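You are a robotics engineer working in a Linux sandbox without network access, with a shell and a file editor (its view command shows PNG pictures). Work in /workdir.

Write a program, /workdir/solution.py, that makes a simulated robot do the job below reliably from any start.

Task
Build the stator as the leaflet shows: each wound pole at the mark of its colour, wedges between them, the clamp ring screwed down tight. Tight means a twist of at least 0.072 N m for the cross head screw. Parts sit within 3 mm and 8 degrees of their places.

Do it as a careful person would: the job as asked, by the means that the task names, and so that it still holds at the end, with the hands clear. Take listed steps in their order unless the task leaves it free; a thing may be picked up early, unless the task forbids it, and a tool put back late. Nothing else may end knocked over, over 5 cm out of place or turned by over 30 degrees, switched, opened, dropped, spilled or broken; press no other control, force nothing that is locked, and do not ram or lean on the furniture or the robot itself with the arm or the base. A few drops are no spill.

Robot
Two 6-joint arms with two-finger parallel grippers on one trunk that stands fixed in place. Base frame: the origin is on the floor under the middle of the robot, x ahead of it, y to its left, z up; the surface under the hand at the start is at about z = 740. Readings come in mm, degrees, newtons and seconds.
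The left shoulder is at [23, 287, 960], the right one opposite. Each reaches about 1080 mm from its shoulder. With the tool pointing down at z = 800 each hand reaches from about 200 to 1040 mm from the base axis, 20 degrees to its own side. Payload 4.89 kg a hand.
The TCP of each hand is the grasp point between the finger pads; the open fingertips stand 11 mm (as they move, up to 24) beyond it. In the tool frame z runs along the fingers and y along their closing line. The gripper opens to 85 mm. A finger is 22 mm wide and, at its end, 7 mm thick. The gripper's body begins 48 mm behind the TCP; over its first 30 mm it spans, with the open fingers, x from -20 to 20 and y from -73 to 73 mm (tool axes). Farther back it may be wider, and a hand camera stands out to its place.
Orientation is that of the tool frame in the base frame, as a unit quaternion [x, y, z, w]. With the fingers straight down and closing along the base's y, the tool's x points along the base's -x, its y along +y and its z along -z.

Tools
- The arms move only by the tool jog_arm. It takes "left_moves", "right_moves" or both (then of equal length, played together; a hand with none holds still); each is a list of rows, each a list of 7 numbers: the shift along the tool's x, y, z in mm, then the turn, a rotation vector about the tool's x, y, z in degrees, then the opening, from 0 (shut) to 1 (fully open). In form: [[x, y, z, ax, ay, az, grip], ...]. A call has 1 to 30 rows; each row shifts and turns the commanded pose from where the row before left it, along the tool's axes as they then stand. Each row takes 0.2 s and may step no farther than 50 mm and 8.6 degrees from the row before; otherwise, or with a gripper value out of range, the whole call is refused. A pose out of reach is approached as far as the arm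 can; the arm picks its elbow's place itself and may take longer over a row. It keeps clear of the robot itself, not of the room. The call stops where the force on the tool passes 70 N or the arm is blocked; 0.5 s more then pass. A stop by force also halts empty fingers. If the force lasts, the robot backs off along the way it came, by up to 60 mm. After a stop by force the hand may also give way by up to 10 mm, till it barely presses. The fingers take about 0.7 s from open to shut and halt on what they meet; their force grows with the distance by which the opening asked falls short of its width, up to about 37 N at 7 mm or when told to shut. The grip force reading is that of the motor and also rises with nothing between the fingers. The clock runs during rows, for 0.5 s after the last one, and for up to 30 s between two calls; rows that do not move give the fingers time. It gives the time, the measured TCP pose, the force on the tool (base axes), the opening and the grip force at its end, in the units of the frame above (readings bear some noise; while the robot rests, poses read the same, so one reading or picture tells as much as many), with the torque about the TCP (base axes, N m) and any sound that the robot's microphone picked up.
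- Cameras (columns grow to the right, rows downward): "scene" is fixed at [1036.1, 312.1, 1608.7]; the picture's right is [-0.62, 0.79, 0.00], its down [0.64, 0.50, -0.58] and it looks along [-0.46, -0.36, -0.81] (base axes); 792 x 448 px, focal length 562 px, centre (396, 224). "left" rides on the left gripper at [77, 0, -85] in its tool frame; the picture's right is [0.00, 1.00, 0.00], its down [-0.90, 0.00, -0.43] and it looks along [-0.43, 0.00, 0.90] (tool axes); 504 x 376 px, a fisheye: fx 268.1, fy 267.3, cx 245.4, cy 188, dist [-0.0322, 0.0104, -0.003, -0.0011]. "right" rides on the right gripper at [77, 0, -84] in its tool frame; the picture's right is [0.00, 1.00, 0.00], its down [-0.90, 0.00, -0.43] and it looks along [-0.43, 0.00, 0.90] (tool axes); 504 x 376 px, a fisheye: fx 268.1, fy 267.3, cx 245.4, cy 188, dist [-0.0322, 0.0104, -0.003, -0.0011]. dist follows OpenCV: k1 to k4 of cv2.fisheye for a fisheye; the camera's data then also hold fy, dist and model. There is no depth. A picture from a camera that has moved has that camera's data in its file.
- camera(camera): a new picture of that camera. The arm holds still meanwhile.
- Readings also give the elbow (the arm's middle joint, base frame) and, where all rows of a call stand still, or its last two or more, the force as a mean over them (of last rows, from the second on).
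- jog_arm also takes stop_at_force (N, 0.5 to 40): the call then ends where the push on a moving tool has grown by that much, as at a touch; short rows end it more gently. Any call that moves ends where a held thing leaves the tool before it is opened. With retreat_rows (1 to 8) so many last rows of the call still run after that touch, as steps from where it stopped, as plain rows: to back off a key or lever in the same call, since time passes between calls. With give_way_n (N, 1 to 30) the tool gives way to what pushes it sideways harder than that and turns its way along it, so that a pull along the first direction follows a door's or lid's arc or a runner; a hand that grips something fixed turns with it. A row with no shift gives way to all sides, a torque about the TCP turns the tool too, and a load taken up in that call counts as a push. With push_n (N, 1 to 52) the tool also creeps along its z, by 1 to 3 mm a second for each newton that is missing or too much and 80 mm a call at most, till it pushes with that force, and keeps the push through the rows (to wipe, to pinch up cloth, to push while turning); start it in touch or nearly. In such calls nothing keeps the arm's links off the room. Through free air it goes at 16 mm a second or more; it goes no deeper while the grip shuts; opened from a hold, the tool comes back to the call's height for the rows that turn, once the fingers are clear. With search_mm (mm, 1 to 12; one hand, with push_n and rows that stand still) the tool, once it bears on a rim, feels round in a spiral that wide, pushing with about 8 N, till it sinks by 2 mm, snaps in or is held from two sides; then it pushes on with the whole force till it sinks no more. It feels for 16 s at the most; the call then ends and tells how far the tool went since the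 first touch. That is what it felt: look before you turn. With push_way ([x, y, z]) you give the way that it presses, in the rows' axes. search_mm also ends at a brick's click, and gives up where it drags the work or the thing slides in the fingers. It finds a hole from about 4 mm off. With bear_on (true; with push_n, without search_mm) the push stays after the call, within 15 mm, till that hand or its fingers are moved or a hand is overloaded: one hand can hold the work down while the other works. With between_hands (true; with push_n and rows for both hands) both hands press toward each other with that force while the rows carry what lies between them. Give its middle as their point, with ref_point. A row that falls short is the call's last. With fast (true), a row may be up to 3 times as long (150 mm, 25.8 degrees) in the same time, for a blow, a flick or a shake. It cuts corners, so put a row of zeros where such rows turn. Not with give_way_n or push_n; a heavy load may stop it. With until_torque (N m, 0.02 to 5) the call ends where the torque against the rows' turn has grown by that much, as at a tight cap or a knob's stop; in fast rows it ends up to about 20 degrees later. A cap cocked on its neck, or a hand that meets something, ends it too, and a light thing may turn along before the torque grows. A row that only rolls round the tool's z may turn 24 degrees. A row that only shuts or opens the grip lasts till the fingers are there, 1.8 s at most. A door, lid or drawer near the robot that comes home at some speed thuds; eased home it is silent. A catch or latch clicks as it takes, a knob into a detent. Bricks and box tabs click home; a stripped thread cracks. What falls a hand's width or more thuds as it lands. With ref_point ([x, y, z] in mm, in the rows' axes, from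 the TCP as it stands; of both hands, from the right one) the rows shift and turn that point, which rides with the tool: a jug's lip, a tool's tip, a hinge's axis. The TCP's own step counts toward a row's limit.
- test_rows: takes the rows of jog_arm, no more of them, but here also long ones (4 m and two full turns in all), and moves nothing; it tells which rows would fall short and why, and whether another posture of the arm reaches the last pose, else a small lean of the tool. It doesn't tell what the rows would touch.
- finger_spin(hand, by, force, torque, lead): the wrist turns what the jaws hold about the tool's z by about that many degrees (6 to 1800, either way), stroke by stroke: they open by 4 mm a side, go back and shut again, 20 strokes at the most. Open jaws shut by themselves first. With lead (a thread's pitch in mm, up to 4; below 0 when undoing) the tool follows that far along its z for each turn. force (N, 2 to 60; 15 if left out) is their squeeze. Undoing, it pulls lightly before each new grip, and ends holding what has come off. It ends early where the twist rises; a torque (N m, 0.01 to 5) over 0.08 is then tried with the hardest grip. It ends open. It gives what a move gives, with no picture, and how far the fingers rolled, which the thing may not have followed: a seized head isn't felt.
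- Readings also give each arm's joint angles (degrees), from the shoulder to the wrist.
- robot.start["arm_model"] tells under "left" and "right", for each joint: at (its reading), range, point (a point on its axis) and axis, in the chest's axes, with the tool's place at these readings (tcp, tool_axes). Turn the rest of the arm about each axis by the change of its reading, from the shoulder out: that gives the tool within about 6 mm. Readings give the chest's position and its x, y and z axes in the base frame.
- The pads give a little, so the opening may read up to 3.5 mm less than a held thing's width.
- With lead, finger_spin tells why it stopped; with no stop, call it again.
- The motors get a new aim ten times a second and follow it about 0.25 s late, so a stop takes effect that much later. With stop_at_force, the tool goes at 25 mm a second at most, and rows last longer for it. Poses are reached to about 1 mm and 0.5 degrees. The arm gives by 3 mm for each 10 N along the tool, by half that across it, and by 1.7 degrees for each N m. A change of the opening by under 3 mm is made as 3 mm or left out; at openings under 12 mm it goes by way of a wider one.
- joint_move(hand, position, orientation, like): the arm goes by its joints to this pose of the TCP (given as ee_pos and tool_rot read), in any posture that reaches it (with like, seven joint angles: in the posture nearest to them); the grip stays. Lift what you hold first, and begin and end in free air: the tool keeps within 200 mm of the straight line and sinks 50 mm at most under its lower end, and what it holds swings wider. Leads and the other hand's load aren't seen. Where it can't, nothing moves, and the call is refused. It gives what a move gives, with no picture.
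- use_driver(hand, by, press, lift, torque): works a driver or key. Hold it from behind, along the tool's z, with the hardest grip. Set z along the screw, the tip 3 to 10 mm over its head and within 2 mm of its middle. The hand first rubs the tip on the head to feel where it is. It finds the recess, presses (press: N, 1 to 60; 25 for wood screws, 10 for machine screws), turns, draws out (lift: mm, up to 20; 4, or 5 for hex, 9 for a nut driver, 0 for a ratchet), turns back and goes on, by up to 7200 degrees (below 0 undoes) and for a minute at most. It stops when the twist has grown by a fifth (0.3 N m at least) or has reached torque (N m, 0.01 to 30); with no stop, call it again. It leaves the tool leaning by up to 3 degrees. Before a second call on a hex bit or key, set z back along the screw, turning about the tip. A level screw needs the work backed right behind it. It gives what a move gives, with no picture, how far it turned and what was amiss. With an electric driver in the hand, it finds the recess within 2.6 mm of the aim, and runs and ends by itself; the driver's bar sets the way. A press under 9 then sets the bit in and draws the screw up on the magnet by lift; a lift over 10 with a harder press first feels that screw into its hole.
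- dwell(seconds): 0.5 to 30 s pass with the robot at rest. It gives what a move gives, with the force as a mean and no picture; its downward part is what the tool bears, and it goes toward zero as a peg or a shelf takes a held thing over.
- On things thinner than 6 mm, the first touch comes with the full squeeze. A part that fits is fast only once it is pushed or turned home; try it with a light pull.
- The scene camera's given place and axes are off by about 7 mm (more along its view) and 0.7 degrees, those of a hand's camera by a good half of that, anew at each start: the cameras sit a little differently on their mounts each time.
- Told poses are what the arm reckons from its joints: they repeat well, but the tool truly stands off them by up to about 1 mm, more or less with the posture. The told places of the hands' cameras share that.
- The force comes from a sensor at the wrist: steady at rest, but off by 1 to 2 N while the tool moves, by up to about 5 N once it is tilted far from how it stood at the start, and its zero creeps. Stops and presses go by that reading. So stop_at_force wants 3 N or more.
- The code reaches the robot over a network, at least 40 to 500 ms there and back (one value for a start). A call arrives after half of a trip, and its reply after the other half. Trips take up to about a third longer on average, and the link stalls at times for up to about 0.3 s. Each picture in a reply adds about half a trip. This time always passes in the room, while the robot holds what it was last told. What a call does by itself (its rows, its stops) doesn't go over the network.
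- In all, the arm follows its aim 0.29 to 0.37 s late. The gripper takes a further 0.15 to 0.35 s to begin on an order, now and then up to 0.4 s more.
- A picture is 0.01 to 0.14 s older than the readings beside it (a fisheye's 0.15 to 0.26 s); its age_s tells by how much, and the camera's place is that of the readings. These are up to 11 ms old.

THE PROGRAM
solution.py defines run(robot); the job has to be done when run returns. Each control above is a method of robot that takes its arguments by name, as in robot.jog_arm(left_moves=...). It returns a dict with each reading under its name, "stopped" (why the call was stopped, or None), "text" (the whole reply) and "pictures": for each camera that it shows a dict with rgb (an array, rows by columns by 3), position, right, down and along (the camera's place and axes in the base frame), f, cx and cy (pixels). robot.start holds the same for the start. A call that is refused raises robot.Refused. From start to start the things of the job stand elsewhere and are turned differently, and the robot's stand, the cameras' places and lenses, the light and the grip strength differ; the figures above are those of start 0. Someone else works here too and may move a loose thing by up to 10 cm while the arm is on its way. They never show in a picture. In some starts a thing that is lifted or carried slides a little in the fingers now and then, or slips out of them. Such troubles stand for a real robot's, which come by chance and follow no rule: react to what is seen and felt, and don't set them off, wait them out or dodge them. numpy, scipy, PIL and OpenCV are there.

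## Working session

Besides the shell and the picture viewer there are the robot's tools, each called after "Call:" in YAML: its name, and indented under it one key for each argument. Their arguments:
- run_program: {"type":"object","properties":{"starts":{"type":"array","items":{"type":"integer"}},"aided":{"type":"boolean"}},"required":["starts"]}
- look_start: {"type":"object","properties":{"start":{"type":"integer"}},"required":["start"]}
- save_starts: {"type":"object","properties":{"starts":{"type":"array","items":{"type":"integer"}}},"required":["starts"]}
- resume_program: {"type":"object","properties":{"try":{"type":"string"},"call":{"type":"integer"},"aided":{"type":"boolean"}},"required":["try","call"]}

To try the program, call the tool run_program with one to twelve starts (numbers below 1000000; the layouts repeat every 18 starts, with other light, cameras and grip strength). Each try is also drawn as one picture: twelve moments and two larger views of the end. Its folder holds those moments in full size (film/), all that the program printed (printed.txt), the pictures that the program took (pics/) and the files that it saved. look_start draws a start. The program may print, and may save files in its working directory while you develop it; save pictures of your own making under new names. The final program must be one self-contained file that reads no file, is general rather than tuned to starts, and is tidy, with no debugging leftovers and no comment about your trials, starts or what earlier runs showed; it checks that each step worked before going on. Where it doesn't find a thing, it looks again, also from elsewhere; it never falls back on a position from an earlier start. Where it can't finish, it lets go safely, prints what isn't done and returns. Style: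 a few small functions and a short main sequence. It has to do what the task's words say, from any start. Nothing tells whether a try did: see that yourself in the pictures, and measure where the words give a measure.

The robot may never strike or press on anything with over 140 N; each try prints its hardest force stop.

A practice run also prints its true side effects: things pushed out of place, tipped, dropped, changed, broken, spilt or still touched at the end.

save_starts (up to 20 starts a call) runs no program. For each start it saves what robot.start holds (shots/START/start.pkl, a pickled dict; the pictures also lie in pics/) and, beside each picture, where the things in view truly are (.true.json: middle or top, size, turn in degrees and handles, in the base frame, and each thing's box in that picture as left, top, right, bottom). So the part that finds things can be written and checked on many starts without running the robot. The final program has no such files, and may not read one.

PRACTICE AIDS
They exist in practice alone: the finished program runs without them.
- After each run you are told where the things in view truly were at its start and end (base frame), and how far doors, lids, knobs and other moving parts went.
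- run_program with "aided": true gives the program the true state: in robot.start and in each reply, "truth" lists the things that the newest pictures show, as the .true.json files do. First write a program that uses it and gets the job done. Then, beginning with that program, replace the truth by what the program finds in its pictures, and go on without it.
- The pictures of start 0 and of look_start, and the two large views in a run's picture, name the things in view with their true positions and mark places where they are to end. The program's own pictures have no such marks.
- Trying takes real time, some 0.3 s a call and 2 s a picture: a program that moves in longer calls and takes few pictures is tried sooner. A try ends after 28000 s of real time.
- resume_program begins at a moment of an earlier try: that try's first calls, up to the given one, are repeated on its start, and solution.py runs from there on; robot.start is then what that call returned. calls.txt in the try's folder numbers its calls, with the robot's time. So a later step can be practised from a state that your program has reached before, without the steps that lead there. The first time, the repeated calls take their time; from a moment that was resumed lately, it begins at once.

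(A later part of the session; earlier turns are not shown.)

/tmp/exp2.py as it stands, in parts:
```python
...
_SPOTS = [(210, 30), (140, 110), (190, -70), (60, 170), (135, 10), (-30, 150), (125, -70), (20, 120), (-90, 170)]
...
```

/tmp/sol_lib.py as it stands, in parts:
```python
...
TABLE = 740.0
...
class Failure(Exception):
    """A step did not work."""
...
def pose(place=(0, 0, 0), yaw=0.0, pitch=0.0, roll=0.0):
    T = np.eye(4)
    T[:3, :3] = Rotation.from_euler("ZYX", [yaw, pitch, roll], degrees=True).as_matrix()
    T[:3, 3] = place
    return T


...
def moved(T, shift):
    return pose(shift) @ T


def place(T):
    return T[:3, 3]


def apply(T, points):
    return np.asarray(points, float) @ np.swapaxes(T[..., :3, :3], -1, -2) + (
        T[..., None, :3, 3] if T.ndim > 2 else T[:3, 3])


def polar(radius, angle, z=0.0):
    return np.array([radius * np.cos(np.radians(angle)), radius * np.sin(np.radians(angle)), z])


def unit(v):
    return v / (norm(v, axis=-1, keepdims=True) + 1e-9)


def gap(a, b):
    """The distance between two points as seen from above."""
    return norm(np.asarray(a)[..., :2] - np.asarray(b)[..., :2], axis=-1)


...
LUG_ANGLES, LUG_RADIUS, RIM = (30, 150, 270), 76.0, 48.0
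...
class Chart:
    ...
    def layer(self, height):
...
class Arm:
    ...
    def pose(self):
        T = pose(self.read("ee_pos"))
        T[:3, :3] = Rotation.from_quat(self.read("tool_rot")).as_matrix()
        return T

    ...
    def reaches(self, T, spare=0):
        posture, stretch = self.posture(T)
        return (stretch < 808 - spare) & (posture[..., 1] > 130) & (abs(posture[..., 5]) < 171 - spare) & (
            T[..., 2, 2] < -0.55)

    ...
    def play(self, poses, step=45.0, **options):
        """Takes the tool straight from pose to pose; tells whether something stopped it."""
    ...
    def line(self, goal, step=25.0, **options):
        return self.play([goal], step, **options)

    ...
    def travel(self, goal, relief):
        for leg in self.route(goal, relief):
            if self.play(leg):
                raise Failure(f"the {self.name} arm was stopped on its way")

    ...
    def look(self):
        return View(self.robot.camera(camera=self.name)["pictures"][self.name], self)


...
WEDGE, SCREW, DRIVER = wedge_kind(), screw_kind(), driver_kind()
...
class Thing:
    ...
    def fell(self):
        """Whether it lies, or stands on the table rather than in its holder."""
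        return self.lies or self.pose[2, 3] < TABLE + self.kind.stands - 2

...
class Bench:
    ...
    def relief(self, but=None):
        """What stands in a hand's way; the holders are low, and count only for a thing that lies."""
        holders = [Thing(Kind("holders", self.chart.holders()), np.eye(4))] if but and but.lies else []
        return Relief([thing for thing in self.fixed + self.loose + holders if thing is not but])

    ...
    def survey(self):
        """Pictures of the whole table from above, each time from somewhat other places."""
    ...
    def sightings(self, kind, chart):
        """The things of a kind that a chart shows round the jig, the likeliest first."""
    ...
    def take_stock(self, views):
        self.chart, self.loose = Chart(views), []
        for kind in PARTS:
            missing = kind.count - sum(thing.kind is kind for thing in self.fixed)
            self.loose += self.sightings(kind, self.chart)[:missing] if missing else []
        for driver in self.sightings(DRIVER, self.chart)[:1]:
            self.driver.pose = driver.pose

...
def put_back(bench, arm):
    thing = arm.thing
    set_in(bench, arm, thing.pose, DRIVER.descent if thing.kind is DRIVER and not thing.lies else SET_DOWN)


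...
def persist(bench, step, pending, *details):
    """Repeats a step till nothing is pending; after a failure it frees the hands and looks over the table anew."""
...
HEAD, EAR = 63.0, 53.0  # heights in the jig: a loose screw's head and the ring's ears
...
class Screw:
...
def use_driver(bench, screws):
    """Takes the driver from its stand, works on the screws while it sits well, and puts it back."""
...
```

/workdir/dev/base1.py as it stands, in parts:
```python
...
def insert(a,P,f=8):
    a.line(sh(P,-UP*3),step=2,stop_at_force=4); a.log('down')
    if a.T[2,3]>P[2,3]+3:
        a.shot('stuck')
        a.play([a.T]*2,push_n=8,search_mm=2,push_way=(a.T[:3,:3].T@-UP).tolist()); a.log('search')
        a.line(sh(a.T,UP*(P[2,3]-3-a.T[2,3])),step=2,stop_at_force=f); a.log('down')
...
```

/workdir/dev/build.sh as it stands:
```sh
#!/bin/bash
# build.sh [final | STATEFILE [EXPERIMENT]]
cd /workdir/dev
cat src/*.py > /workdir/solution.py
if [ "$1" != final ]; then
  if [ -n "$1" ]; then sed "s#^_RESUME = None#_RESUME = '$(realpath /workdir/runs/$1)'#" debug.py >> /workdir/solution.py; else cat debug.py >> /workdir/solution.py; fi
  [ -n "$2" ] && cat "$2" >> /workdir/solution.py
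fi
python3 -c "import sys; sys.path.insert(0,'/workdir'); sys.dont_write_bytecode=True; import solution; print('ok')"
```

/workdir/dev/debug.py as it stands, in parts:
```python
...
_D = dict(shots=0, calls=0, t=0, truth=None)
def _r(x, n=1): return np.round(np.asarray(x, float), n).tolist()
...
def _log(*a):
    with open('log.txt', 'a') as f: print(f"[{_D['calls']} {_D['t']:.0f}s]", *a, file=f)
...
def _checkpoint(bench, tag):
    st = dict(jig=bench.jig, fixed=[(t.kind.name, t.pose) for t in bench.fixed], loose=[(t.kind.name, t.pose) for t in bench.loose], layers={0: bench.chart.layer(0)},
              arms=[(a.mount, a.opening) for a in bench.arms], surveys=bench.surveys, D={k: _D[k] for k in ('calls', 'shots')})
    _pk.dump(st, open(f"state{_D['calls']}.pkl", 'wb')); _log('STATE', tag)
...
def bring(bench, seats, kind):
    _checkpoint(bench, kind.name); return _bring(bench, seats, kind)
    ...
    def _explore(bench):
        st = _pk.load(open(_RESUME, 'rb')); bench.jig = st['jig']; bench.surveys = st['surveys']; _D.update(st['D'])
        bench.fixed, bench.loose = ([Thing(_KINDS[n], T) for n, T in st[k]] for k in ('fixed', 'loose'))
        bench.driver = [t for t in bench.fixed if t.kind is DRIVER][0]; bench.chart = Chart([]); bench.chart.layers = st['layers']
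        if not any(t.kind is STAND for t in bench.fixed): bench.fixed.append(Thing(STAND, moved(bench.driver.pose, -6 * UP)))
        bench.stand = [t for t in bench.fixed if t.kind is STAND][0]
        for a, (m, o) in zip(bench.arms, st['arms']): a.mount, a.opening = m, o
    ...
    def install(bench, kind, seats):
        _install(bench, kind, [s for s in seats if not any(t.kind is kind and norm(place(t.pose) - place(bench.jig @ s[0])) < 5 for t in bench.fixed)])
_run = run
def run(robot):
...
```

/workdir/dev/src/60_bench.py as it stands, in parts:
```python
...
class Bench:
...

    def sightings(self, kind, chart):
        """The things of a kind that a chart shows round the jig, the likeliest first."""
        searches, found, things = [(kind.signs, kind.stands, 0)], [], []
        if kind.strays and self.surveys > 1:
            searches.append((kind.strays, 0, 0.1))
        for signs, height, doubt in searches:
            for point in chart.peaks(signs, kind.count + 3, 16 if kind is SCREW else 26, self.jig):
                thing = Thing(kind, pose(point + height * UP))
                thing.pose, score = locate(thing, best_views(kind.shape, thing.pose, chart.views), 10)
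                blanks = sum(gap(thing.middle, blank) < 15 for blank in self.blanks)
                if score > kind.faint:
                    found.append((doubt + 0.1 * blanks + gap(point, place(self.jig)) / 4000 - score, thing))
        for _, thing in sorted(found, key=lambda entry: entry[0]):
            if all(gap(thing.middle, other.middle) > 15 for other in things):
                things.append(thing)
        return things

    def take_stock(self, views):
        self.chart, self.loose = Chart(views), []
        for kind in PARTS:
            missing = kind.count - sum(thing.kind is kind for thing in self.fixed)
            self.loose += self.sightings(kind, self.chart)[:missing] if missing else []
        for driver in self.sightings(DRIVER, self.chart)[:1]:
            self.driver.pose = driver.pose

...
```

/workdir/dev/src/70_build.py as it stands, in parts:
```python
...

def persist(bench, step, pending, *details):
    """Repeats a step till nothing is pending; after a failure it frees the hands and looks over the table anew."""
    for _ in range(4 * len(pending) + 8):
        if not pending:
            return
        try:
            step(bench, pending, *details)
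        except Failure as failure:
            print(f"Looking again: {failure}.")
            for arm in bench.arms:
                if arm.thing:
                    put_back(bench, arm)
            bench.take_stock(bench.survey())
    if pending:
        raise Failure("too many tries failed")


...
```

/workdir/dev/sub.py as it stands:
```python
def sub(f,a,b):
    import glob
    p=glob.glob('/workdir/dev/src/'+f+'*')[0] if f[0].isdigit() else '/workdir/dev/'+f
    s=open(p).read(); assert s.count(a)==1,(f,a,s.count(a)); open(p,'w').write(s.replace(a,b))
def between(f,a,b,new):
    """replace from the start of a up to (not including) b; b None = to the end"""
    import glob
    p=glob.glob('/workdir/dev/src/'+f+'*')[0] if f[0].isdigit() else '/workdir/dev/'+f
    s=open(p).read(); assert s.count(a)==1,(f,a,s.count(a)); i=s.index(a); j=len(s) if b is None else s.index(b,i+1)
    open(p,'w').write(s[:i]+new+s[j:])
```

```bash
cd /workdir; python3 - <<'E'
import sys; sys.path.insert(0,'dev')
from sub import *
sub('60','''    def sightings(self, kind, chart):
        """The things of a kind that a chart shows round the jig, the likeliest first."""
        searches, found, things = [(kind.signs, kind.stands, 0)], [], []
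        if kind.strays and self.surveys > 1:
''','''    def sightings(self, kind, chart, astray=False):
        """The things of a kind that a chart shows round the jig, the likeliest first."""
        searches, found, things = [(kind.signs, kind.stands, 0)], [], []
        if astray and kind.strays:
''')
sub('60','''    def take_stock(self, views):
''','''    def take_stock(self, views, astray=None):
        """Finds all that is not yet built in; things of the kind that is astray are also sought where they fell."""
''')
sub('60','self.sightings(kind, self.chart)[:missing]','self.sightings(kind, self.chart, kind is astray)[:missing]')
sub('60','self.sightings(DRIVER, self.chart)[:1]','self.sightings(DRIVER, self.chart, DRIVER is astray)[:1]')
sub('70','def persist(bench, step, pending, *details):','def persist(bench, step, pending, kind):')
sub('70','step(bench, pending, *details)','step(bench, pending, kind)')
sub('70','bench.take_stock(bench.survey())','bench.take_stock(bench.survey(), kind)')
E
sed -n '/^def pick_up_driver/,$p' dev/src/80*
```

```text
def pick_up_driver(bench):
    """Puts the fallen driver into its stand, or turns it on the table so that a hand can."""
    driver, relief = bench.driver, bench.relief(but=bench.driver)
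    seats = turns(place(bench.stand.pose), pose(DRIVER.stands * UP))

    def to_stand(thing):
        return next(plans(bench, thing, seats, DRIVER.descent, relief), None)

    plan = approach(bench, driver, lambda: to_stand(driver) or detour(bench, driver, relief, to_stand, DRIVER.rests[0]))
    take(driver, plan)
    driver.pose = plan.goal
    put_back(bench, plan.arm)


def find_stand(bench, view):
    """Finds the stand by itself, as the driver may lean in it."""
    guess = pose(np.r_[place(bench.driver.pose)[:2], TABLE])
    T, score = fit(STAND.shape, guess, [view], (15, 15, 0, 0, 0, 0))
    if bench.driver.lies or score < STAND.sure:
        raise Failure("the driver is not in its stand")
    bench.stand.pose = T


def use_driver(bench, screws):
    """Takes the driver from its stand, works on the screws while it sits well, and puts it back."""
    driver = bench.driver
    if driver.lies:
        return pick_up_driver(bench)
    plan = approach(bench, driver, lambda: driver_plan(bench, [screw.head for screw in screws]))
    arm = plan.arm
    find_stand(bench, arm.look())
    take(driver, plan)
    driver.pose[:2, 3] = place(bench.stand.pose)[:2]
    see_held(arm)
    if not sits_well(arm):
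        raise Failure("the driver sits badly in the fingers")
    while screws and sits_well(arm):
        drive_screw(bench, arm, screws[0])
        if screws[0].holds == 2:
            bench.tight += 1
            screws.pop(0)
    put_back(bench, arm)


def tighten_screws(bench):
    persist(bench, use_driver, [Screw(apply(bench.jig, polar(LUG_RADIUS, a, HEAD))) for a in LUG_ANGLES])
    for _ in range(3):
        if bench.driver.lies:
            pick_up_driver(bench)
```

```bash
cd /workdir; python3 - <<'E'
import sys; sys.path.insert(0,'dev')
from sub import *
between('70','def persist(',None,'''def persist(bench, kind, step, done):
    """Repeats a step with things of a kind till all is done; after a failure it looks over the table anew."""
    for _ in range(4 * kind.count + 16):
        try:
            step()
        except Failure as failure:
            print(f"Looking again: {failure}.")
            for arm in bench.arms:
                if arm.thing:
                    put_back(bench, arm)
            bench.take_stock(bench.survey(), kind)
        if done():
            return
    raise Failure("too many tries failed")


def install(bench, kind, seats):
    """Fills all the seats with parts of a kind; each seat is a list of like poses in the jig."""
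    seats = [[bench.jig @ T for T in seat] for seat in seats]
    persist(bench, kind, lambda: bring(bench, seats, kind), lambda: not seats)
''')
between('80','def tighten_screws',None,'''def tighten_screws(bench):
    screws = [Screw(apply(bench.jig, polar(LUG_RADIUS, a, HEAD))) for a in LUG_ANGLES]
    persist(bench, DRIVER, lambda: use_driver(bench, screws), lambda: not screws and not bench.driver.lies)
''')
sub('debug.py','''        _install(bench, kind, [s for s in seats if not any(t.kind is kind and norm(place(t.pose) - place(bench.jig @ s[0])) < 5 for t in bench.fixed)])
''','''        seats = [s for s in seats if not any(t.kind is kind and norm(place(t.pose) - place(bench.jig @ s[0])) < 5 for t in bench.fixed)]
        if seats: _install(bench, kind, seats)
''')
sub('debug.py',"layers={0: bench.chart.layer(0)}","layers={h: bench.chart.layer(h) for h in (0, 12)}")
E
cat > /tmp/exp3.py <<'E'

# drops chosen lifts on purpose, somewhere over the bare table on the way
_rng = np.random.default_rng(SEED)
_todo = dict(TODO); _SPOTS = SPOTS; _seen = []
_set = set_in
def set_in(bench, arm, goal, descent):
    thing = arm.thing; kind = thing.kind
    if descent is kind.descent and _todo.get(kind.name, 0) and not any(gap(place(thing.pose), s) < 150 and place(thing.pose)[2] < 742 for s in _seen):
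        _todo[kind.name] -= 1
        spot = apply(bench.jig, _SPOTS[_rng.integers(len(_SPOTS))] + (0,)); _seen.append(spot)
        way = polar(1, _rng.uniform(0, 360)); h = _rng.uniform(55, 95); v = _rng.uniform(10, 35)
        at = moved(arm.pose, np.r_[spot[:2] - 1.5 * v * way[:2], TABLE + h] - place(arm.pose @ arm.held))
        if TIP: at = at @ pose(roll=_rng.choice([-1, 1]) * 0, pitch=_rng.choice([-1, 1]) * 14)
        while not arm.reaches(at, 0): at = moved(at, 10 * unit((arm.base - place(at)) * (1, 1, 0)))
        arm.travel(at, bench.relief(but=thing))
        arm.thing = None; arm.opening = 30.0
        arm.line(moved(arm.pose, 3.9 * v * way), v)
        arm.play([arm.pose] * 5); arm.look()
        t = min([t for t in _D['truth'] if kind.name in t['name']], key=lambda t: gap(t['centre'], spot), default=None)
        _log('EXP drop', kind.name, _r(spot), t)
        raise Failure('dropped on purpose')
    return _set(bench, arm, goal, descent)
def tighten_screws(bench): pass
E
mk(){ sed "s/SEED/$1/; s/TODO/$2/; s/= SPOTS/= $3/; s/if TIP/if $4/" /tmp/exp3.py > /tmp/exp3b.py; }; declare -f mk > /tmp/mk.sh
mk 1 "{'wedge':5,'screw':3}" "[(170,60),(140,110),(170,-50),(40,160),(-30,150)]" True; dev/build.sh 031_start1023/state210.pkl /tmp/exp3b.py
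```

```text
ok
```

Call:
resume_program:
  try: "031_start1023"
  call: 210
  aided: true

```text
start 1023: the program crashed; ended at 395 s after 0 calls; force stops 0; side effects: none; picture: runs/035_start1023/film.png
truly, at the start (base frame, mm): insulating disc middle [833.0, -225.0, 749.0], turned 164.0 degrees; red wound pole middle [817.0, -115.0, 768.0], turned -18.0 degrees; yellow wound pole middle [873.0, -123.0, 768.0], turned -105.0 degrees; blue wound pole middle [949.0, -128.0, 768.0], turned -137.0 degrees; red wound pole middle [806.0, -33.0, 768.0], turned -67.0 degrees; yellow wound pole middle [844.0, 37.0, 768.0], turned -20.0 degrees; blue wound pole middle [994.0, -58.0, 768.0], turned -92.0 degrees; slot wedge middle [500.0, -44.0, 771.0], turned -90.0 degrees; slot wedge middle [450.0, -44.0, 771.0], turned -90.0 degrees; slot wedge middle [400.0, -44.0, 771.0], turned -90.0 degrees; slot wedge middle [500.0, -94.0, 771.0], turned -90.0 degrees; slot wedge middle [450.0, -94.0, 771.0], turned -90.0 degrees; slot wedge middle [400.0, -94.0, 771.0], turned -90.0 degrees; clamp ring middle [452.0, -231.0, 745.0], turned -161.0 degrees; cross head screw middle [506.0, 25.0, 753.0], turned -180.0 degrees; cross head screw middle [470.0, 25.0, 753.0], turned -180.0 degrees
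truly, at the end (base frame, mm): insulating disc middle [660.0, -165.0, 757.0], turned 164.0 degrees; red wound pole middle [702.0, -165.0, 778.0], turned 0.0 degrees; yellow wound pole middle [639.0, -201.0, 778.0], turned -120.0 degrees; blue wound pole middle [681.0, -201.0, 778.0], turned -60.0 degrees; red wound pole middle [619.0, -165.0, 778.0], turned 180.0 degrees; yellow wound pole middle [682.0, -128.0, 778.0], turned 60.0 degrees; blue wound pole middle [638.0, -128.0, 778.0], turned 120.0 degrees; slot wedge middle [500.0, -44.0, 771.0], turned -90.0 degrees; slot wedge middle [450.0, -44.0, 771.0], turned -90.0 degrees; slot wedge middle [400.0, -44.0, 771.0], turned -90.0 degrees; slot wedge middle [500.0, -94.0, 771.0], turned -90.0 degrees; slot wedge middle [450.0, -94.0, 771.0], turned -90.0 degrees; slot wedge middle [400.0, -94.0, 771.0], turned -90.0 degrees; clamp ring middle [452.0, -231.0, 745.0], turned -161.0 degrees; cross head screw middle [506.0, 25.0, 753.0], turned -180.0 degrees; cross head screw middle [470.0, 25.0, 753.0], turned -180.0 degrees
Traceback (most recent call last):
  File "solution.py", line 1539, in run
    try: _run(_Robot(robot))
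         ~~~~^^^^^^^^^^^^^^^
  File "solution.py", line 1406, in run
    install(bench, kind, seats)
    ~~~~~~~^^^^^^^^^^^^^^^^^^^^
  File "solution.py", line 1536, in install
    if seats: _install(bench, kind, seats)
              ~~~~~~~~^^^^^^^^^^^^^^^^^^^^
  File "solution.py", line 1216, in install
    persist(bench, kind, lambda: bring(bench, seats, kind), lambda: not seats)
    ~~~~~~~^^^^^^^^^^^^^^^^^^^^^^^^^^^^^^^^^^^^^^^^^^^^^^^^^^^^^^^^^^^^^^^^^^^
  File "solution.py", line 1201, in persist
    step()
    ~~~~^^
  File "solution.py", line 1216, in <lambda>
    persist(bench, kind, lambda: bring(bench, seats, kind), lambda: not seats)
                                 ~~~~~^^^^^^^^^^^^^^^^^^^^
  File "solution.py", line 1513, in bring
    _checkpoint(bench, kind.name); return _bring(bench, seats, kind)
    ~~~~~~~~~~~^^^^^^^^^^^^^^^^^^
  File "solution.py", line 1508, in _checkpoint
    st = dict(jig=bench.jig, fixed=[(t.kind.name, t.pose) for t in bench.fixed], loose=[(t.kind.name, t.pose) for t in bench.loose], layers={h: bench.chart.layer(h) for h in (0, 12)},
                                                                                                                                                ~~~~~~~~~~~~~~~~~^^^
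  File "solution.py", line 425, in layer
    self.layers[height] = dict(zip(COLOURS, np.float32(total / weights)))
                               ~~~^^^^^^^^^^^^^^^^^^^^^^^^^^^^^^^^^^^^^^
TypeError: 'numpy.float32' object is not iterable
```

```bash
cd /workdir; grep -E "EXP|FAIL|Error|SEAT|SLID|NOTE|PLAN" runs/035*/log.txt | uniq | cut -c1-220
```

```text
TypeError: 'numpy.float32' object is not iterable
```

```bash
cd /workdir; python3 - <<'E'
import sys; sys.path.insert(0,'dev')
from sub import *
sub('debug.py',"bench.chart.layers = st['layers']","bench.chart.layers = {12: st['layers'][0], **st['layers']}")
E
dev/build.sh 031_start1023/state210.pkl /tmp/exp3b.py
```

```text
ok
```

Call:
resume_program:
  try: "031_start1023"
  call: 210
  aided: true

```text
start 1023: the program ran to its end; ended at 3600 s after 1786 calls; force stops 0; side effects: none; picture: runs/036_start1023/film.png
truly, at the start (base frame, mm): insulating disc middle [833.0, -225.0, 749.0], turned 164.0 degrees; red wound pole middle [817.0, -115.0, 768.0], turned -18.0 degrees; yellow wound pole middle [873.0, -123.0, 768.0], turned -105.0 degrees; blue wound pole middle [949.0, -128.0, 768.0], turned -137.0 degrees; red wound pole middle [806.0, -33.0, 768.0], turned -67.0 degrees; yellow wound pole middle [844.0, 37.0, 768.0], turned -20.0 degrees; blue wound pole middle [994.0, -58.0, 768.0], turned -92.0 degrees; slot wedge middle [500.0, -44.0, 771.0], turned -90.0 degrees; slot wedge middle [450.0, -44.0, 771.0], turned -90.0 degrees; slot wedge middle [400.0, -44.0, 771.0], turned -90.0 degrees; slot wedge middle [500.0, -94.0, 771.0], turned -90.0 degrees; slot wedge middle [450.0, -94.0, 771.0], turned -90.0 degrees; slot wedge middle [400.0, -94.0, 771.0],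 turned -90.0 degrees; clamp ring middle [452.0, -231.0, 745.0], turned -161.0 degrees; cross head screw middle [506.0, 25.0, 753.0], turned -180.0 degrees; cross head screw middle [470.0, 25.0, 753.0], turned -180.0 degrees
truly, at the end (base frame, mm): insulating disc middle [660.0, -165.0, 757.0], turned 164.0 degrees; red wound pole middle [702.0, -165.0, 778.0], turned 0.0 degrees; yellow wound pole middle [639.0, -201.0, 778.0], turned -120.0 degrees; blue wound pole middle [681.0, -201.0, 778.0], turned -61.0 degrees; red wound pole middle [619.0, -165.0, 778.0], turned 180.0 degrees; yellow wound pole middle [682.0, -128.0, 778.0], turned 60.0 degrees; blue wound pole middle [639.0, -128.0, 778.0], turned 120.0 degrees; slot wedge middle [660.0, -120.0, 777.0], turned 90.0 degrees; slot wedge middle [622.0, -187.0, 777.0], turned -151.0 degrees; slot wedge middle [661.0, -209.0, 777.0], turned -90.0 degrees; slot wedge middle [698.0, -187.0, 777.0], turned -30.0 degrees; slot wedge middle [622.0, -143.0, 777.0], turned 150.0 degrees; slot wedge middle [698.0, -143.0, 777.0], turned 29.0 degrees; clamp ring middle [660.0, -174.0, 793.0], turned -180.0 degrees
Looking again: dropped on purpose.
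Looking again: dropped on purpose.
Looking again: dropped on purpose.
Looking again: dropped on purpose.
Looking again: dropped on purpose.
Looking again: the right arm has no clear way.
Looking again: the right arm has no clear way.
Looking again: the right arm has no clear way.
Looking again: the right arm has no clear way.
Looking again: the wedge slipped out of the fingers.
Looking again: the wedge slipped out of the fingers.
Looking again: dropped on purpose.
Looking again: dropped on purpose.
Looking again: the fingers did not get round the screw.
Looking again: dropped on purpose.
Looking again: the fingers did not get round the screw.
Looking again: the fingers did not get round the screw.
Looking again: the fingers did not get round the screw.
Looking again: the fingers did not get round the screw.
Looking again: the fingers did not get round the screw.
Looking again: the fingers did not get round the screw.
Looking again: the fingers did not get round the screw.
Looking again: the fingers did not get round the screw.
Looking again: the fingers did not get round the screw.
Looking again: the fingers did not get round the screw.
Looking again: the fingers did not get round the screw.
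Looking again: the fingers did not get round the screw.
Looking again: the fingers did not get round the screw.
Looking again: the fingers did not get round the screw.
Looking again: the fingers did not get round the screw.
Looking again: the fingers did not get round the screw.
Looking again: the fingers did not get round the screw.
Looking again: the fingers did not get round the screw.
Looking again: the fingers did not get round the screw.
Stopped, as too many tries failed. Not done: screw (1 to put in), screw (3 to tighten).
```

```bash
cd /workdir; grep -E "EXP|FAIL|Error|SEAT|SLID|NOTE|PLAN" runs/036*/log.txt | uniq | cut -c1-200
```

```text
[210 0s] PLAN wedge [445.0, -93.0, 744.0] ('right', 0.0, [659.0, -209.0, 750.0], [25.0, 387.0, 811.0, -0.0, -0.0, -24.0])
[214 402s] PLAN wedge [448.0, -94.0, 744.0] ('right', 0.0, [659.0, -209.0, 750.0], [25.0, 389.0, 811.0, -0.0, -0.0, -24.0])
[224 416s] EXP drop wedge [828.9, -215.5, 740.0] {'name': 'slot wedge', 'centre': [861.0, -167.0, 745.0], 'size': [14.0, 21.0, 55.0], 'yaw': 124.0, 'tilt': 90, 'foot_top_z': [733.0, 758.0]}
[224 416s] FAILURE dropped on purpose
[241 443s] PLAN wedge [501.0, -43.0, 744.0] ('right', 0.0, [659.0, -209.0, 750.0], [27.0, 464.0, 811.0, -0.0, -0.0, -29.0])
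[245 459s] PLAN wedge [499.0, -44.0, 744.0] ('right', 0.0, [659.0, -209.0, 750.0], [27.0, 462.0, 811.0, -0.0, -0.0, -26.0])
[254 472s] EXP drop wedge [799.2, -55.5, 740.0] {'name': 'slot wedge', 'centre': [732.0, -43.0, 745.0], 'size': [14.0, 21.0, 55.0], 'yaw': -9.0, 'tilt': 90, 'foot_top_z': [733.0, 758.0]}
[254 472s] FAILURE dropped on purpose
[271 501s] PLAN wedge [399.0, -94.0, 744.0] ('right', 0.0, [659.0, -209.0, 750.0], [27.0, 351.0, 811.0, -0.0, -0.0, -27.0])
[275 517s] PLAN wedge [398.0, -94.0, 744.0] ('right', 0.0, [659.0, -209.0, 750.0], [27.0, 350.0, 811.0, -0.0, -0.0, -26.0])
[284 531s] EXP drop wedge [829.1, -105.5, 740.0] {'name': 'slot wedge', 'centre': [861.0, -167.0, 745.0], 'size': [14.0, 21.0, 55.0], 'yaw': 124.0, 'tilt': 90, 'foot_top_z': [733.0, 758.0]}
[284 531s] FAILURE dropped on purpose
[301 559s] PLAN wedge [499.0, -94.0, 744.0] ('right', 0.0, [659.0, -209.0, 750.0], [22.0, 430.0, 811.0, -0.0, -0.0, -23.0])
[305 574s] PLAN wedge [499.0, -94.0, 744.0] ('right', 0.0, [659.0, -209.0, 750.0], [22.0, 430.0, 811.0, -0.0, -0.0, -21.0])
[314 586s] EXP drop wedge [699.3, -5.3, 740.0] {'name': 'slot wedge', 'centre': [732.0, -43.0, 745.0], 'size': [14.0, 21.0, 55.0], 'yaw': -9.0, 'tilt': 90, 'foot_top_z': [733.0, 758.0]}
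[314 586s] FAILURE dropped on purpose
[331 614s] PLAN wedge [450.0, -43.0, 744.0] ('right', 0.0, [659.0, -209.0, 750.0], [30.0, 425.0, 811.0, -0.0, -0.0, -28.0])
[335 629s] PLAN wedge [449.0, -44.0, 744.0] ('right', 0.0, [659.0, -209.0, 750.0], [30.0, 424.0, 811.0, -0.0, -0.0, -30.0])
[344 641s] EXP drop wedge [629.3, -15.1, 740.0] {'name': 'slot wedge', 'centre': [698.0, -23.0, 747.0], 'size': [14.0, 21.0, 55.0], 'yaw': 155.0, 'tilt': 90, 'foot_top_z': [740.0, 754.0]}
[344 641s] FAILURE dropped on purpose
[361 671s] PLAN wedge [399.0, -44.0, 744.0] ('right', 0.0, [659.0, -209.0, 750.0], [33.0, 388.0, 811.0, -0.0, -0.0, -33.0])
[365 686s] PLAN wedge [399.0, -44.0, 744.0] ('right', 0.0, [659.0, -209.0, 750.0], [33.0, 388.0, 811.0, -0.0, -0.0, -32.0])
[384 715s] SEAT wedge ([2.1, 0.2, -0.5], 0, [750.0, 805.0])
[384 715s] PLAN wedge [735.0, -14.0, 745.0] ('right', 90, [633.0, 20.0, 745.0], [9.0, 583.0, 769.0, -11.0, 28.0, -111.0])
[398 740s] PLAN wedge [735.0, -15.0, 745.0] ('right', 90, [633.0, 20.0, 745.0], [9.0, 583.0, 769.0, -11.0, 28.0, -112.0])
[412 768s] PLAN wedge [633.0, 20.0, 745.0] ('right', 105, [559.0, 8.0, 740.0], [17.0, 418.0, 767.0, -40.0, 23.0, -155.0])
[426 792s] PLAN wedge [636.0, 16.0, 745.0] ('right', 60, [597.0, -22.0, 745.0], [25.0, 576.0, 766.0, 0.0, -0.0, -156.0])
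[429 803s] PLAN wedge [636.0, 17.0, 745.0] ('right', 60, [597.0, -22.0, 745.0], [25.0, 576.0, 766.0, 0.0, -0.0, -156.0])
[438 826s] NOTE seen slid wedge [-2.4, -5.6, 1.2, -3.1, 1.8, 0.0]
[444 834s] PLAN wedge [597.0, -22.0, 745.0] ('right', 105, [559.0, 8.0, 740.0], [31.0, 800.0, 767.0, 43.0, -13.0, 13.0])
[454 850s] FAILURE the right arm has no clear way
[471 879s] PLAN wedge [766.0, -8.0, 745.0] ('left', 105, [719.0, 57.0, 740.0], [-6.0, 652.0, 767.0, 1.0, -45.0, -91.0])
[484 910s] PLAN wedge [762.0, -10.0, 745.0] ('left', 105, [719.0, 57.0, 740.0], [-6.0, 648.0, 767.0, 1.0, -45.0, -91.0])
[497 936s] PLAN wedge [719.0, 57.0, 740.0] ('left', 0.0, [697.0, -187.0, 750.0], [-19.0, 640.0, 807.0, 0.0, -0.0, -161.0])
[511 960s] PLAN wedge [720.0, 54.0, 740.0] ('left', 0.0, [697.0, -187.0, 750.0], [-19.0, 643.0, 807.0, 0.0, -0.0, -137.0])
[514 966s] PLAN wedge [720.0, 54.0, 740.0] ('left', 0.0, [697.0, -187.0, 750.0], [-19.0, 643.0, 807.0, 0.0, -0.0, -138.0])
[532 998s] SEAT wedge ([0.9, 1.3, -0.5], 0, [750.0, 805.0])
[532 998s] PLAN wedge [838.0, -182.0, 745.0] ('right', 60, [834.0, -293.0, 745.0], [9.0, 736.0, 766.0, -0.0, 0.0, 25.0])
[546 1026s] PLAN wedge [838.0, -182.0, 745.0] ('right', 60, [834.0, -293.0, 745.0], [9.0, 736.0, 766.0, -0.0, 0.0, 25.0])
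[554 1046s] NOTE seen slid wedge [-3.7, -7.3, 2.7, -4.6, 2.6, -0.0]
[559 1054s] PLAN wedge [834.0, -293.0, 745.0] ('right', 105, [719.0, 57.0, 740.0], [15.0, 723.0, 767.0, 11.0, -44.0, 74.0])
[572 1075s] PLAN wedge [831.0, -295.0, 745.0] ('right', 105, [719.0, 57.0, 740.0], [15.0, 711.0, 767.0, 9.0, -44.0, 77.0])
[583 1097s] NOTE seen slid wedge [-0.7, -2.7, -1.4, -3.9, 2.2, 0.0]
[588 1105s] PLAN wedge [719.0, 57.0, 740.0] ('right', 0.0, [621.0, -187.0, 750.0], [26.0, 702.0, 807.0, 0.0, 0.0, 94.0])
[601 1124s] PLAN wedge [717.0, 56.0, 740.0] ('right', 0.0, [621.0, -143.0, 750.0], [26.0, 700.0, 807.0, -0.0, 0.0, 73.0])
[604 1131s] PLAN wedge [717.0, 56.0, 740.0] ('right', 0.0, [621.0, -143.0, 750.0], [26.0, 700.0, 807.0, -0.0, 0.0, 72.0])
[621 1162s] SEAT wedge ([1.1, 0.1, -0.5], 0, [750.0, 805.0])
[621 1162s] PLAN wedge [595.0, -21.0, 745.0] ('right', 105, [719.0, 57.0, 740.0], [32.0, 797.0, 767.0, 43.0, -14.0, 14.0])
[631 1178s] FAILURE the right arm has no clear way
[648 1206s] PLAN wedge [700.0, 9.0, 745.0] ('right', 60, [856.0, -279.0, 745.0], [21.0, 642.0, 766.0, -0.0, 0.0, 69.0])
[661 1235s] PLAN wedge [699.0, 8.0, 745.0] ('right', 60, [856.0, -280.0, 745.0], [21.0, 640.0, 766.0, -0.0, 0.0, 68.0])
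[674 1263s] PLAN wedge [856.0, -280.0, 745.0] ('right', 105, [719.0, 57.0, 740.0], [11.0, 562.0, 767.0, -37.0, -28.0, 148.0])
[687 1281s] PLAN wedge [854.0, -279.0, 745.0] ('right', 105, [719.0, 57.0, 740.0], [11.0, 560.0, 767.0, -37.0, -27.0, 149.0])
[695 1300s] NOTE seen slid wedge [0.5, -0.3, -2.0, -0.0, 0.0, 0.0]
[701 1309s] PLAN wedge [719.0, 57.0, 740.0] ('right', 0.0, [621.0, -187.0, 750.0], [26.0, 702.0, 807.0, 0.0, 0.0, 124.0])
[714 1328s] PLAN wedge [718.0, 56.0, 740.0] ('right', 0.0, [621.0, -187.0, 750.0], [26.0, 701.0, 807.0, 0.0, 0.0, 103.0])
[717 1335s] PLAN wedge [718.0, 56.0, 740.0] ('right', 0.0, [621.0, -187.0, 750.0], [26.0, 701.0, 807.0, 0.0, 0.0, 101.0])
[734 1366s] SEAT wedge ([1.2, 0.1, -0.5], 0, [750.0, 805.0])
[734 1366s] PLAN wedge [596.0, -22.0, 745.0] ('right', 105, [600.0, 57.0, 740.0], [32.0, 797.0, 767.0, 43.0, -14.0, 14.0])
[744 1383s] FAILURE the right arm has no clear way
[761 1413s] PLAN wedge [594.0, -23.0, 745.0] ('right', 105, [559.0, 8.0, 740.0], [31.0, 796.0, 767.0, 43.0, -13.0, 13.0])
[771 1438s] FAILURE the right arm has no clear way
[788 1466s] PLAN wedge [595.0, -23.0, 745.0] ('left', 105, [600.0, 57.0, 740.0], [-11.0, 619.0, 767.0, 25.0, -39.0, 54.0])
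[801 1499s] PLAN wedge [594.0, -24.0, 745.0] ('left', 105, [600.0, 57.0, 740.0], [-11.0, 619.0, 767.0, 25.0, -39.0, 54.0])
[818 1529s] PLAN wedge [600.0, 57.0, 740.0] ('left', 0.0, [659.0, -121.0, 750.0], [-22.0, 537.0, 807.0, -0.0, 0.0, 52.0])
[831 1548s] PLAN wedge [601.0, 58.0, 740.0] ('left', 0.0, [659.0, -121.0, 750.0], [-22.0, 537.0, 807.0, -0.0, 0.0, 30.0])
[834 1555s] PLAN wedge [600.0, 58.0, 740.0] ('left', 0.0, [659.0, -121.0, 750.0], [-22.0, 537.0, 807.0, -0.0, 0.0, 29.0])
[840 1569s] SLID wedge travel/jog tool [0.4, 0.8, 2.6] base [-0.4, 0.8, -2.6] tilt 1 -> 0 at [661.0, -122.0, 845.0] w 14.0
[851 1586s] SEAT wedge ([0.9, 1.2, -0.5], 0, [750.0, 805.0])
[851 1586s] PLAN wedge [878.0, -99.0, 745.0] ('right', 60, [839.0, -292.0, 745.0], [11.0, 782.0, 766.0, -0.0, -0.0, -55.0])
[866 1615s] PLAN wedge [876.0, -99.0, 745.0] ('right', 60, [839.0, -292.0, 745.0], [11.0, 779.0, 766.0, -0.0, -0.0, -56.0])
[873 1636s] SLID wedge travel/jog tool [-20.0, 39.0, 31.1] base [-15.7, 41.2, -30.8] tilt 90 -> 90 at [825.0, -174.0, 745.0] w 0.0
[873 1636s] FAILURE the wedge slipped out of the fingers
[889 1661s] PLAN wedge [803.0, -188.0, 745.0] ('right', 60, [647.0, 10.0, 745.0], [9.0, 700.0, 766.0, -0.0, 0.0, 24.0])
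[902 1689s] PLAN wedge [801.0, -189.0, 745.0] ('right', 60, [647.0, 10.0, 745.0], [9.0, 698.0, 766.0, -0.0, 0.0, 25.0])
[909 1710s] SLID wedge travel/jog tool [101.9, 34.7, -2.6] base [-93.9, -52.5, 2.4] tilt 90 -> 0 at [660.0, -120.0, 777.0] w 0.0
[909 1710s] FAILURE the wedge slipped out of the fingers
[925 1738s] PLAN wedge [804.0, -182.0, 745.0] ('right', 60, [648.0, 10.0, 745.0], [9.0, 703.0, 766.0, -0.0, 0.0, 26.0])
[938 1767s] PLAN wedge [803.0, -183.0, 745.0] ('right', 60, [648.0, 10.0, 745.0], [9.0, 702.0, 766.0, -0.0, 0.0, 26.0])
[946 1787s] NOTE seen slid wedge [-3.0, -6.9, 3.2, -1.9, 1.1, -0.0]
[951 1795s] PLAN wedge [648.0, 10.0, 745.0] ('left', 105, [600.0, 57.0, 740.0], [-6.0, 600.0, 767.0, 17.0, -42.0, 65.0])
[965 1821s] PLAN wedge [644.0, 7.0, 745.0] ('left', 105, [600.0, 57.0, 740.0], [-7.0, 595.0, 767.0, 17.0, -42.0, 66.0])
[973 1841s] NOTE seen slid wedge [-2.2, -1.6, 2.5, -3.6, 2.1, -0.0]
[979 1850s] PLAN wedge [600.0, 57.0, 740.0] ('left', 0.0, [697.0, -143.0, 750.0], [-22.0, 537.0, 807.0, -0.0, 0.0, 82.0])
[992 1869s] PLAN wedge [595.0, 58.0, 740.0] ('left', 0.0, [697.0, -143.0, 750.0], [-22.0, 532.0, 807.0, -0.0, 0.0, 60.0])
[995 1876s] PLAN wedge [595.0, 58.0, 740.0] ('left', 0.0, [697.0, -143.0, 750.0], [-22.0, 532.0, 807.0, -0.0, 0.0, 59.0])
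[1017 1916s] SEAT wedge ([0.9, 0.3, -0.5], 0, [750.0, 805.0])
[1017 1916s] PLAN clamp ring [448.0, -222.0, 740.0] ('right', 0.0, [659.0, -165.0, 788.0], [17.0, 328.0, 767.0, -0.0, 0.0, 1.0])
[1023 1928s] PLAN clamp ring [448.0, -223.0, 740.0] ('right', 0.0, [659.0, -165.0, 788.0], [17.0, 327.0, 767.0, -0.0, 0.0, 1.0])
[1028 1936s] SLID clamp ring travel/jog tool [-0.0, -0.3, 3.6] base [0.1, -0.3, -3.6] tilt 0 -> 2 at [451.0, -232.0, 829.0] w 13.2
[1030 1938s] NOTE seen slid clamp ring [-2.2, 1.2, -2.9, -0.0, 1.6, 0.0]
[1042 1954s] SEAT clamp ring ([1.0, -8.8, 0.0], 0, [788.0, 798.0])
[1042 1954s] PLAN screw [432.0, 26.0, 744.0] ('right', 0.0, [659.0, -241.0, 785.0], [37.0, 465.0, 782.0, -0.0, -0.0, -7.0])
[1046 1958s] PLAN screw [433.0, 25.0, 744.0] ('right', 0.0, [659.0, -241.0, 785.0], [37.0, 465.0, 782.0, -0.0, -0.0, -7.0])
[1056 1974s] EXP drop screw [828.9, -215.5, 740.0] {'name': 'cross head screw', 'centre': [825.0, -217.0, 743.0], 'size': [9.0, 9.0, 18.0], 'yaw': -106.0, 'tilt': 80, 'foot_top_z': [736.0, 751.0]}
[1056 1974s] FAILURE dropped on purpose
[1073 2004s] PLAN screw [470.0, 26.0, 744.0] ('right', 0.0, [659.0, -241.0, 785.0], [35.0, 491.0, 782.0, -0.0, 0.0, 25.0])
[1077 2015s] PLAN screw [470.0, 25.0, 744.0] ('right', 0.0, [659.0, -241.0, 785.0], [35.0, 490.0, 782.0, -0.0, 0.0, 25.0])
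[1087 2029s] EXP drop screw [629.3, -15.1, 740.0] {'name': 'cross head screw', 'centre': [654.0, 10.0, 749.0], 'size': [9.0, 9.0, 18.0], 'yaw': 75.0, 'tilt': 180, 'foot_top_z': [740.0, 758.0]}
[1087 2029s] FAILURE dropped on purpose
[1104 2056s] PLAN screw [653.0, 10.0, 740.0] ('right', 0.0, [593.0, -127.0, 785.0], [25.0, 621.0, 778.0, -0.0, 0.0, 35.0])
[1117 2080s] PLAN screw [653.0, 10.0, 740.0] ('right', 0.0, [593.0, -127.0, 785.0], [25.0, 620.0, 778.0, -0.0, 0.0, 35.0])
[1122 2088s] FAILURE the fingers did not get round the screw
[1139 2119s] PLAN screw [505.0, 26.0, 744.0] ('right', 0.0, [659.0, -241.0, 785.0], [33.0, 516.0, 782.0, -0.0, 0.0, 27.0])
[1143 2131s] PLAN screw [506.0, 26.0, 744.0] ('right', 0.0, [659.0, -241.0, 785.0], [33.0, 516.0, 782.0, -0.0, 0.0, 27.0])
[1153 2146s] EXP drop screw [829.1, -105.5, 740.0] {'name': 'cross head screw', 'centre': [803.0, -109.0, 743.0], 'size': [9.0, 9.0, 18.0], 'yaw': -110.0, 'tilt': 80, 'foot_top_z': [736.0, 751.0]}
[1153 2146s] FAILURE dropped on purpose
[1170 2175s] PLAN screw [797.0, -110.0, 740.0] ('right', 0.0, [593.0, -127.0, 785.0], [13.0, 688.0, 778.0, -0.0, 0.0, 17.0])
[1183 2201s] PLAN screw [810.0, -107.0, 742.0] ('left', 130, [408.0, -310.0, 740.0], [-33.0, 728.0, 769.0, -21.0, 22.0, -136.0])
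[1189 2218s] PLAN screw [810.0, -106.0, 742.0] ('left', 130, [408.0, -310.0, 740.0], [-33.0, 729.0, 769.0, -21.0, 22.0, -135.0])
[1208 2243s] PLAN screw [408.0, -310.0, 740.0] ('right', 0.0, [593.0, -127.0, 785.0], [-4.0, 239.0, 778.0, -0.0, 0.0, 34.0])
[1222 2268s] PLAN screw [406.0, -313.0, 740.0] ('right', 0.0, [593.0, -127.0, 785.0], [-4.0, 236.0, 778.0, -0.0, 0.0, 34.0])
[1239 2292s] SEAT screw ([0.7, 0.1, 0.0], 0, [785.0, 803.0])
[1239 2292s] PLAN screw [828.0, -217.0, 740.0] ('right', 0.0, [659.0, -241.0, 785.0], [5.0, 683.0, 778.0, -0.0, 0.0, 55.0])
[1252 2314s] PLAN screw [817.0, -213.0, 742.0] ('right', 60, [399.0, -312.0, 742.0], [5.0, 686.0, 766.0, -0.0, -0.0, -22.0])
[1255 2319s] PLAN screw [816.0, -213.0, 742.0] ('right', 60, [399.0, -311.0, 742.0], [5.0, 685.0, 766.0, -0.0, -0.0, -28.0])
[1268 2340s] PLAN screw [399.0, -311.0, 742.0] ('left', 90, [408.0, -310.0, 740.0], [-47.0, 754.0, 769.0, 19.0, -24.0, -129.0])
[1283 2369s] PLAN screw [398.0, -312.0, 742.0] ('left', 90, [408.0, -310.0, 740.0], [-47.0, 755.0, 769.0, 19.0, -24.0, -130.0])
[1296 2390s] PLAN screw [408.0, -310.0, 740.0] ('right', 0.0, [659.0, -241.0, 785.0], [-4.0, 239.0, 778.0, -0.0, 0.0, 34.0])
[1311 2416s] PLAN screw [408.0, -309.0, 740.0] ('right', 0.0, [659.0, -241.0, 785.0], [-4.0, 239.0, 778.0, -0.0, 0.0, 34.0])
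[1328 2441s] SEAT screw False
[1328 2441s] PLAN screw [655.0, 11.0, 740.0] ('right', 0.0, [725.0, -127.0, 785.0], [25.0, 622.0, 778.0, -0.0, 0.0, 35.0])
[1341 2459s] PLAN screw [654.0, 9.0, 740.0] ('right', 0.0, [725.0, -127.0, 785.0], [25.0, 620.0, 778.0, -0.0, 0.0, 35.0])
[1346 2467s] FAILURE the fingers did not get round the screw
[1364 2494s] PLAN screw [653.0, 11.0, 740.0] ('right', 0.0, [725.0, -127.0, 785.0], [25.0, 621.0, 778.0, -0.0, 0.0, 35.0])
[1377 2517s] PLAN screw [652.0, 11.0, 740.0] ('right', 0.0, [725.0, -127.0, 785.0], [26.0, 620.0, 778.0, -0.0, 0.0, 34.0])
[1382 2525s] FAILURE the fingers did not get round the screw
[1399 2556s] PLAN screw [655.0, 9.0, 740.0] ('right', 0.0, [725.0, -127.0, 785.0], [25.0, 621.0, 778.0, -0.0, 0.0, 35.0])
[1412 2581s] PLAN screw [653.0, 8.0, 740.0] ('right', 0.0, [725.0, -127.0, 785.0], [25.0, 619.0, 778.0, -0.0, 0.0, 35.0])
[1417 2589s] FAILURE the fingers did not get round the screw
[1434 2618s] PLAN screw [653.0, 11.0, 740.0] ('right', 0.0, [725.0, -127.0, 785.0], [25.0, 621.0, 778.0, -0.0, 0.0, 35.0])
[1447 2642s] PLAN screw [653.0, 9.0, 740.0] ('right', 0.0, [725.0, -127.0, 785.0], [25.0, 620.0, 778.0, -0.0, 0.0, 35.0])
[1452 2650s] FAILURE the fingers did not get round the screw
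[1469 2680s] PLAN screw [654.0, 11.0, 740.0] ('right', 0.0, [725.0, -127.0, 785.0], [25.0, 622.0, 778.0, -0.0, 0.0, 35.0])
[1482 2704s] PLAN screw [653.0, 10.0, 740.0] ('right', 0.0, [725.0, -127.0, 785.0], [25.0, 620.0, 778.0, -0.0, 0.0, 35.0])
[1487 2712s] FAILURE the fingers did not get round the screw
[1504 2742s] PLAN screw [653.0, 9.0, 740.0] ('right', 0.0, [725.0, -127.0, 785.0], [25.0, 620.0, 778.0, -0.0, 0.0, 35.0])
[1517 2766s] PLAN screw [652.0, 11.0, 740.0] ('right', 0.0, [725.0, -127.0, 785.0], [26.0, 619.0, 778.0, -0.0, 0.0, 34.0])
[1522 2774s] FAILURE the fingers did not get round the screw
[1539 2803s] PLAN screw [653.0, 11.0, 740.0] ('right', 0.0, [725.0, -127.0, 785.0], [25.0, 621.0, 778.0, -0.0, 0.0, 35.0])
[1552 2829s] PLAN screw [652.0, 9.0, 740.0] ('right', 0.0, [725.0, -127.0, 785.0], [25.0, 619.0, 778.0, -0.0, 0.0, 35.0])
[1557 2837s] FAILURE the fingers did not get round the screw
[1574 2864s] PLAN screw [653.0, 11.0, 740.0] ('right', 0.0, [725.0, -127.0, 785.0], [26.0, 621.0, 778.0, -0.0, 0.0, 34.0])
[1587 2889s] PLAN screw [652.0, 10.0, 740.0] ('right', 0.0, [725.0, -127.0, 785.0], [25.0, 620.0, 778.0, -0.0, 0.0, 35.0])
[1592 2897s] FAILURE the fingers did not get round the screw
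[1609 2926s] PLAN screw [652.0, 10.0, 740.0] ('right', 0.0, [725.0, -127.0, 785.0], [25.0, 619.0, 778.0, -0.0, 0.0, 35.0])
[1622 2950s] PLAN screw [651.0, 10.0, 740.0] ('right', 0.0, [725.0, -127.0, 785.0], [25.0, 619.0, 778.0, -0.0, 0.0, 35.0])
[1627 2957s] FAILURE the fingers did not get round the screw
[1644 2987s] PLAN screw [653.0, 10.0, 740.0] ('right', 0.0, [725.0, -127.0, 785.0], [25.0, 620.0, 778.0, -0.0, 0.0, 35.0])
[1657 3013s] PLAN screw [652.0, 9.0, 740.0] ('right', 0.0, [725.0, -127.0, 785.0], [25.0, 619.0, 778.0, -0.0, 0.0, 35.0])
[1663 3021s] FAILURE the fingers did not get round the screw
[1680 3049s] PLAN screw [652.0, 11.0, 740.0] ('right', 0.0, [725.0, -127.0, 785.0], [26.0, 620.0, 778.0, -0.0, 0.0, 34.0])
[1693 3074s] PLAN screw [652.0, 9.0, 740.0] ('right', 0.0, [725.0, -127.0, 785.0], [25.0, 618.0, 778.0, -0.0, 0.0, 35.0])
[1698 3082s] FAILURE the fingers did not get round the screw
[1715 3111s] PLAN screw [652.0, 10.0, 740.0] ('right', 0.0, [725.0, -127.0, 785.0], [25.0, 620.0, 778.0, -0.0, 0.0, 35.0])
[1728 3135s] PLAN screw [652.0, 9.0, 740.0] ('right', 0.0, [725.0, -127.0, 785.0], [25.0, 619.0, 778.0, -0.0, 0.0, 35.0])
[1734 3143s] FAILURE the fingers did not get round the screw
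[1751 3172s] PLAN screw [653.0, 10.0, 740.0] ('right', 0.0, [725.0, -127.0, 785.0], [25.0, 621.0, 778.0, -0.0, 0.0, 35.0])
[1764 3196s] PLAN screw [652.0, 9.0, 740.0] ('right', 0.0, [725.0, -127.0, 785.0], [25.0, 619.0, 778.0, -0.0, 0.0, 35.0])
[1769 3204s] FAILURE the fingers did not get round the screw
[1786 3234s] PLAN screw [654.0, 11.0, 740.0] ('right', 0.0, [725.0, -127.0, 785.0], [25.0, 621.0, 778.0, -0.0, 0.0, 35.0])
[1799 3260s] PLAN screw [652.0, 8.0, 740.0] ('right', 0.0, [725.0, -127.0, 785.0], [25.0, 618.0, 778.0, -0.0, 0.0, 35.0])
[1804 3268s] FAILURE the fingers did not get round the screw
[1821 3298s] PLAN screw [651.0, 9.0, 740.0] ('right', 0.0, [725.0, -127.0, 785.0], [25.0, 618.0, 778.0, -0.0, 0.0, 35.0])
[1834 3323s] PLAN screw [651.0, 9.0, 740.0] ('right', 0.0, [725.0, -127.0, 785.0], [25.0, 619.0, 778.0, -0.0, 0.0, 35.0])
[1839 3332s] FAILURE the fingers did not get round the screw
[1856 3362s] PLAN screw [652.0, 10.0, 740.0] ('right', 0.0, [725.0, -127.0, 785.0], [25.0, 619.0, 778.0, -0.0, 0.0, 35.0])
[1869 3388s] PLAN screw [651.0, 9.0, 740.0] ('right', 0.0, [725.0, -127.0, 785.0], [25.0, 618.0, 778.0, -0.0, 0.0, 35.0])
[1874 3395s] FAILURE the fingers did not get round the screw
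[1891 3421s] PLAN screw [652.0, 11.0, 740.0] ('right', 0.0, [725.0, -127.0, 785.0], [26.0, 620.0, 778.0, -0.0, 0.0, 34.0])
[1904 3445s] PLAN screw [652.0, 8.0, 740.0] ('right', 0.0, [725.0, -127.0, 785.0], [25.0, 618.0, 778.0, -0.0, 0.0, 35.0])
[1909 3453s] FAILURE the fingers did not get round the screw
[1926 3482s] PLAN screw [651.0, 10.0, 740.0] ('right', 0.0, [725.0, -127.0, 785.0], [26.0, 619.0, 778.0, -0.0, 0.0, 34.0])
[1939 3506s] PLAN screw [651.0, 8.0, 740.0] ('right', 0.0, [725.0, -127.0, 785.0], [25.0, 618.0, 778.0, -0.0, 0.0, 35.0])
[1944 3514s] FAILURE the fingers did not get round the screw
[1961 3542s] PLAN screw [652.0, 10.0, 740.0] ('right', 0.0, [725.0, -127.0, 785.0], [26.0, 619.0, 778.0, -0.0, 0.0, 34.0])
[1974 3565s] PLAN screw [652.0, 9.0, 740.0] ('right', 0.0, [725.0, -127.0, 785.0], [25.0, 619.0, 778.0, -0.0, 0.0, 35.0])
[1979 3573s] FAILURE the fingers did not get round the screw
[1996 3600s] FAILURE too many tries failed
```

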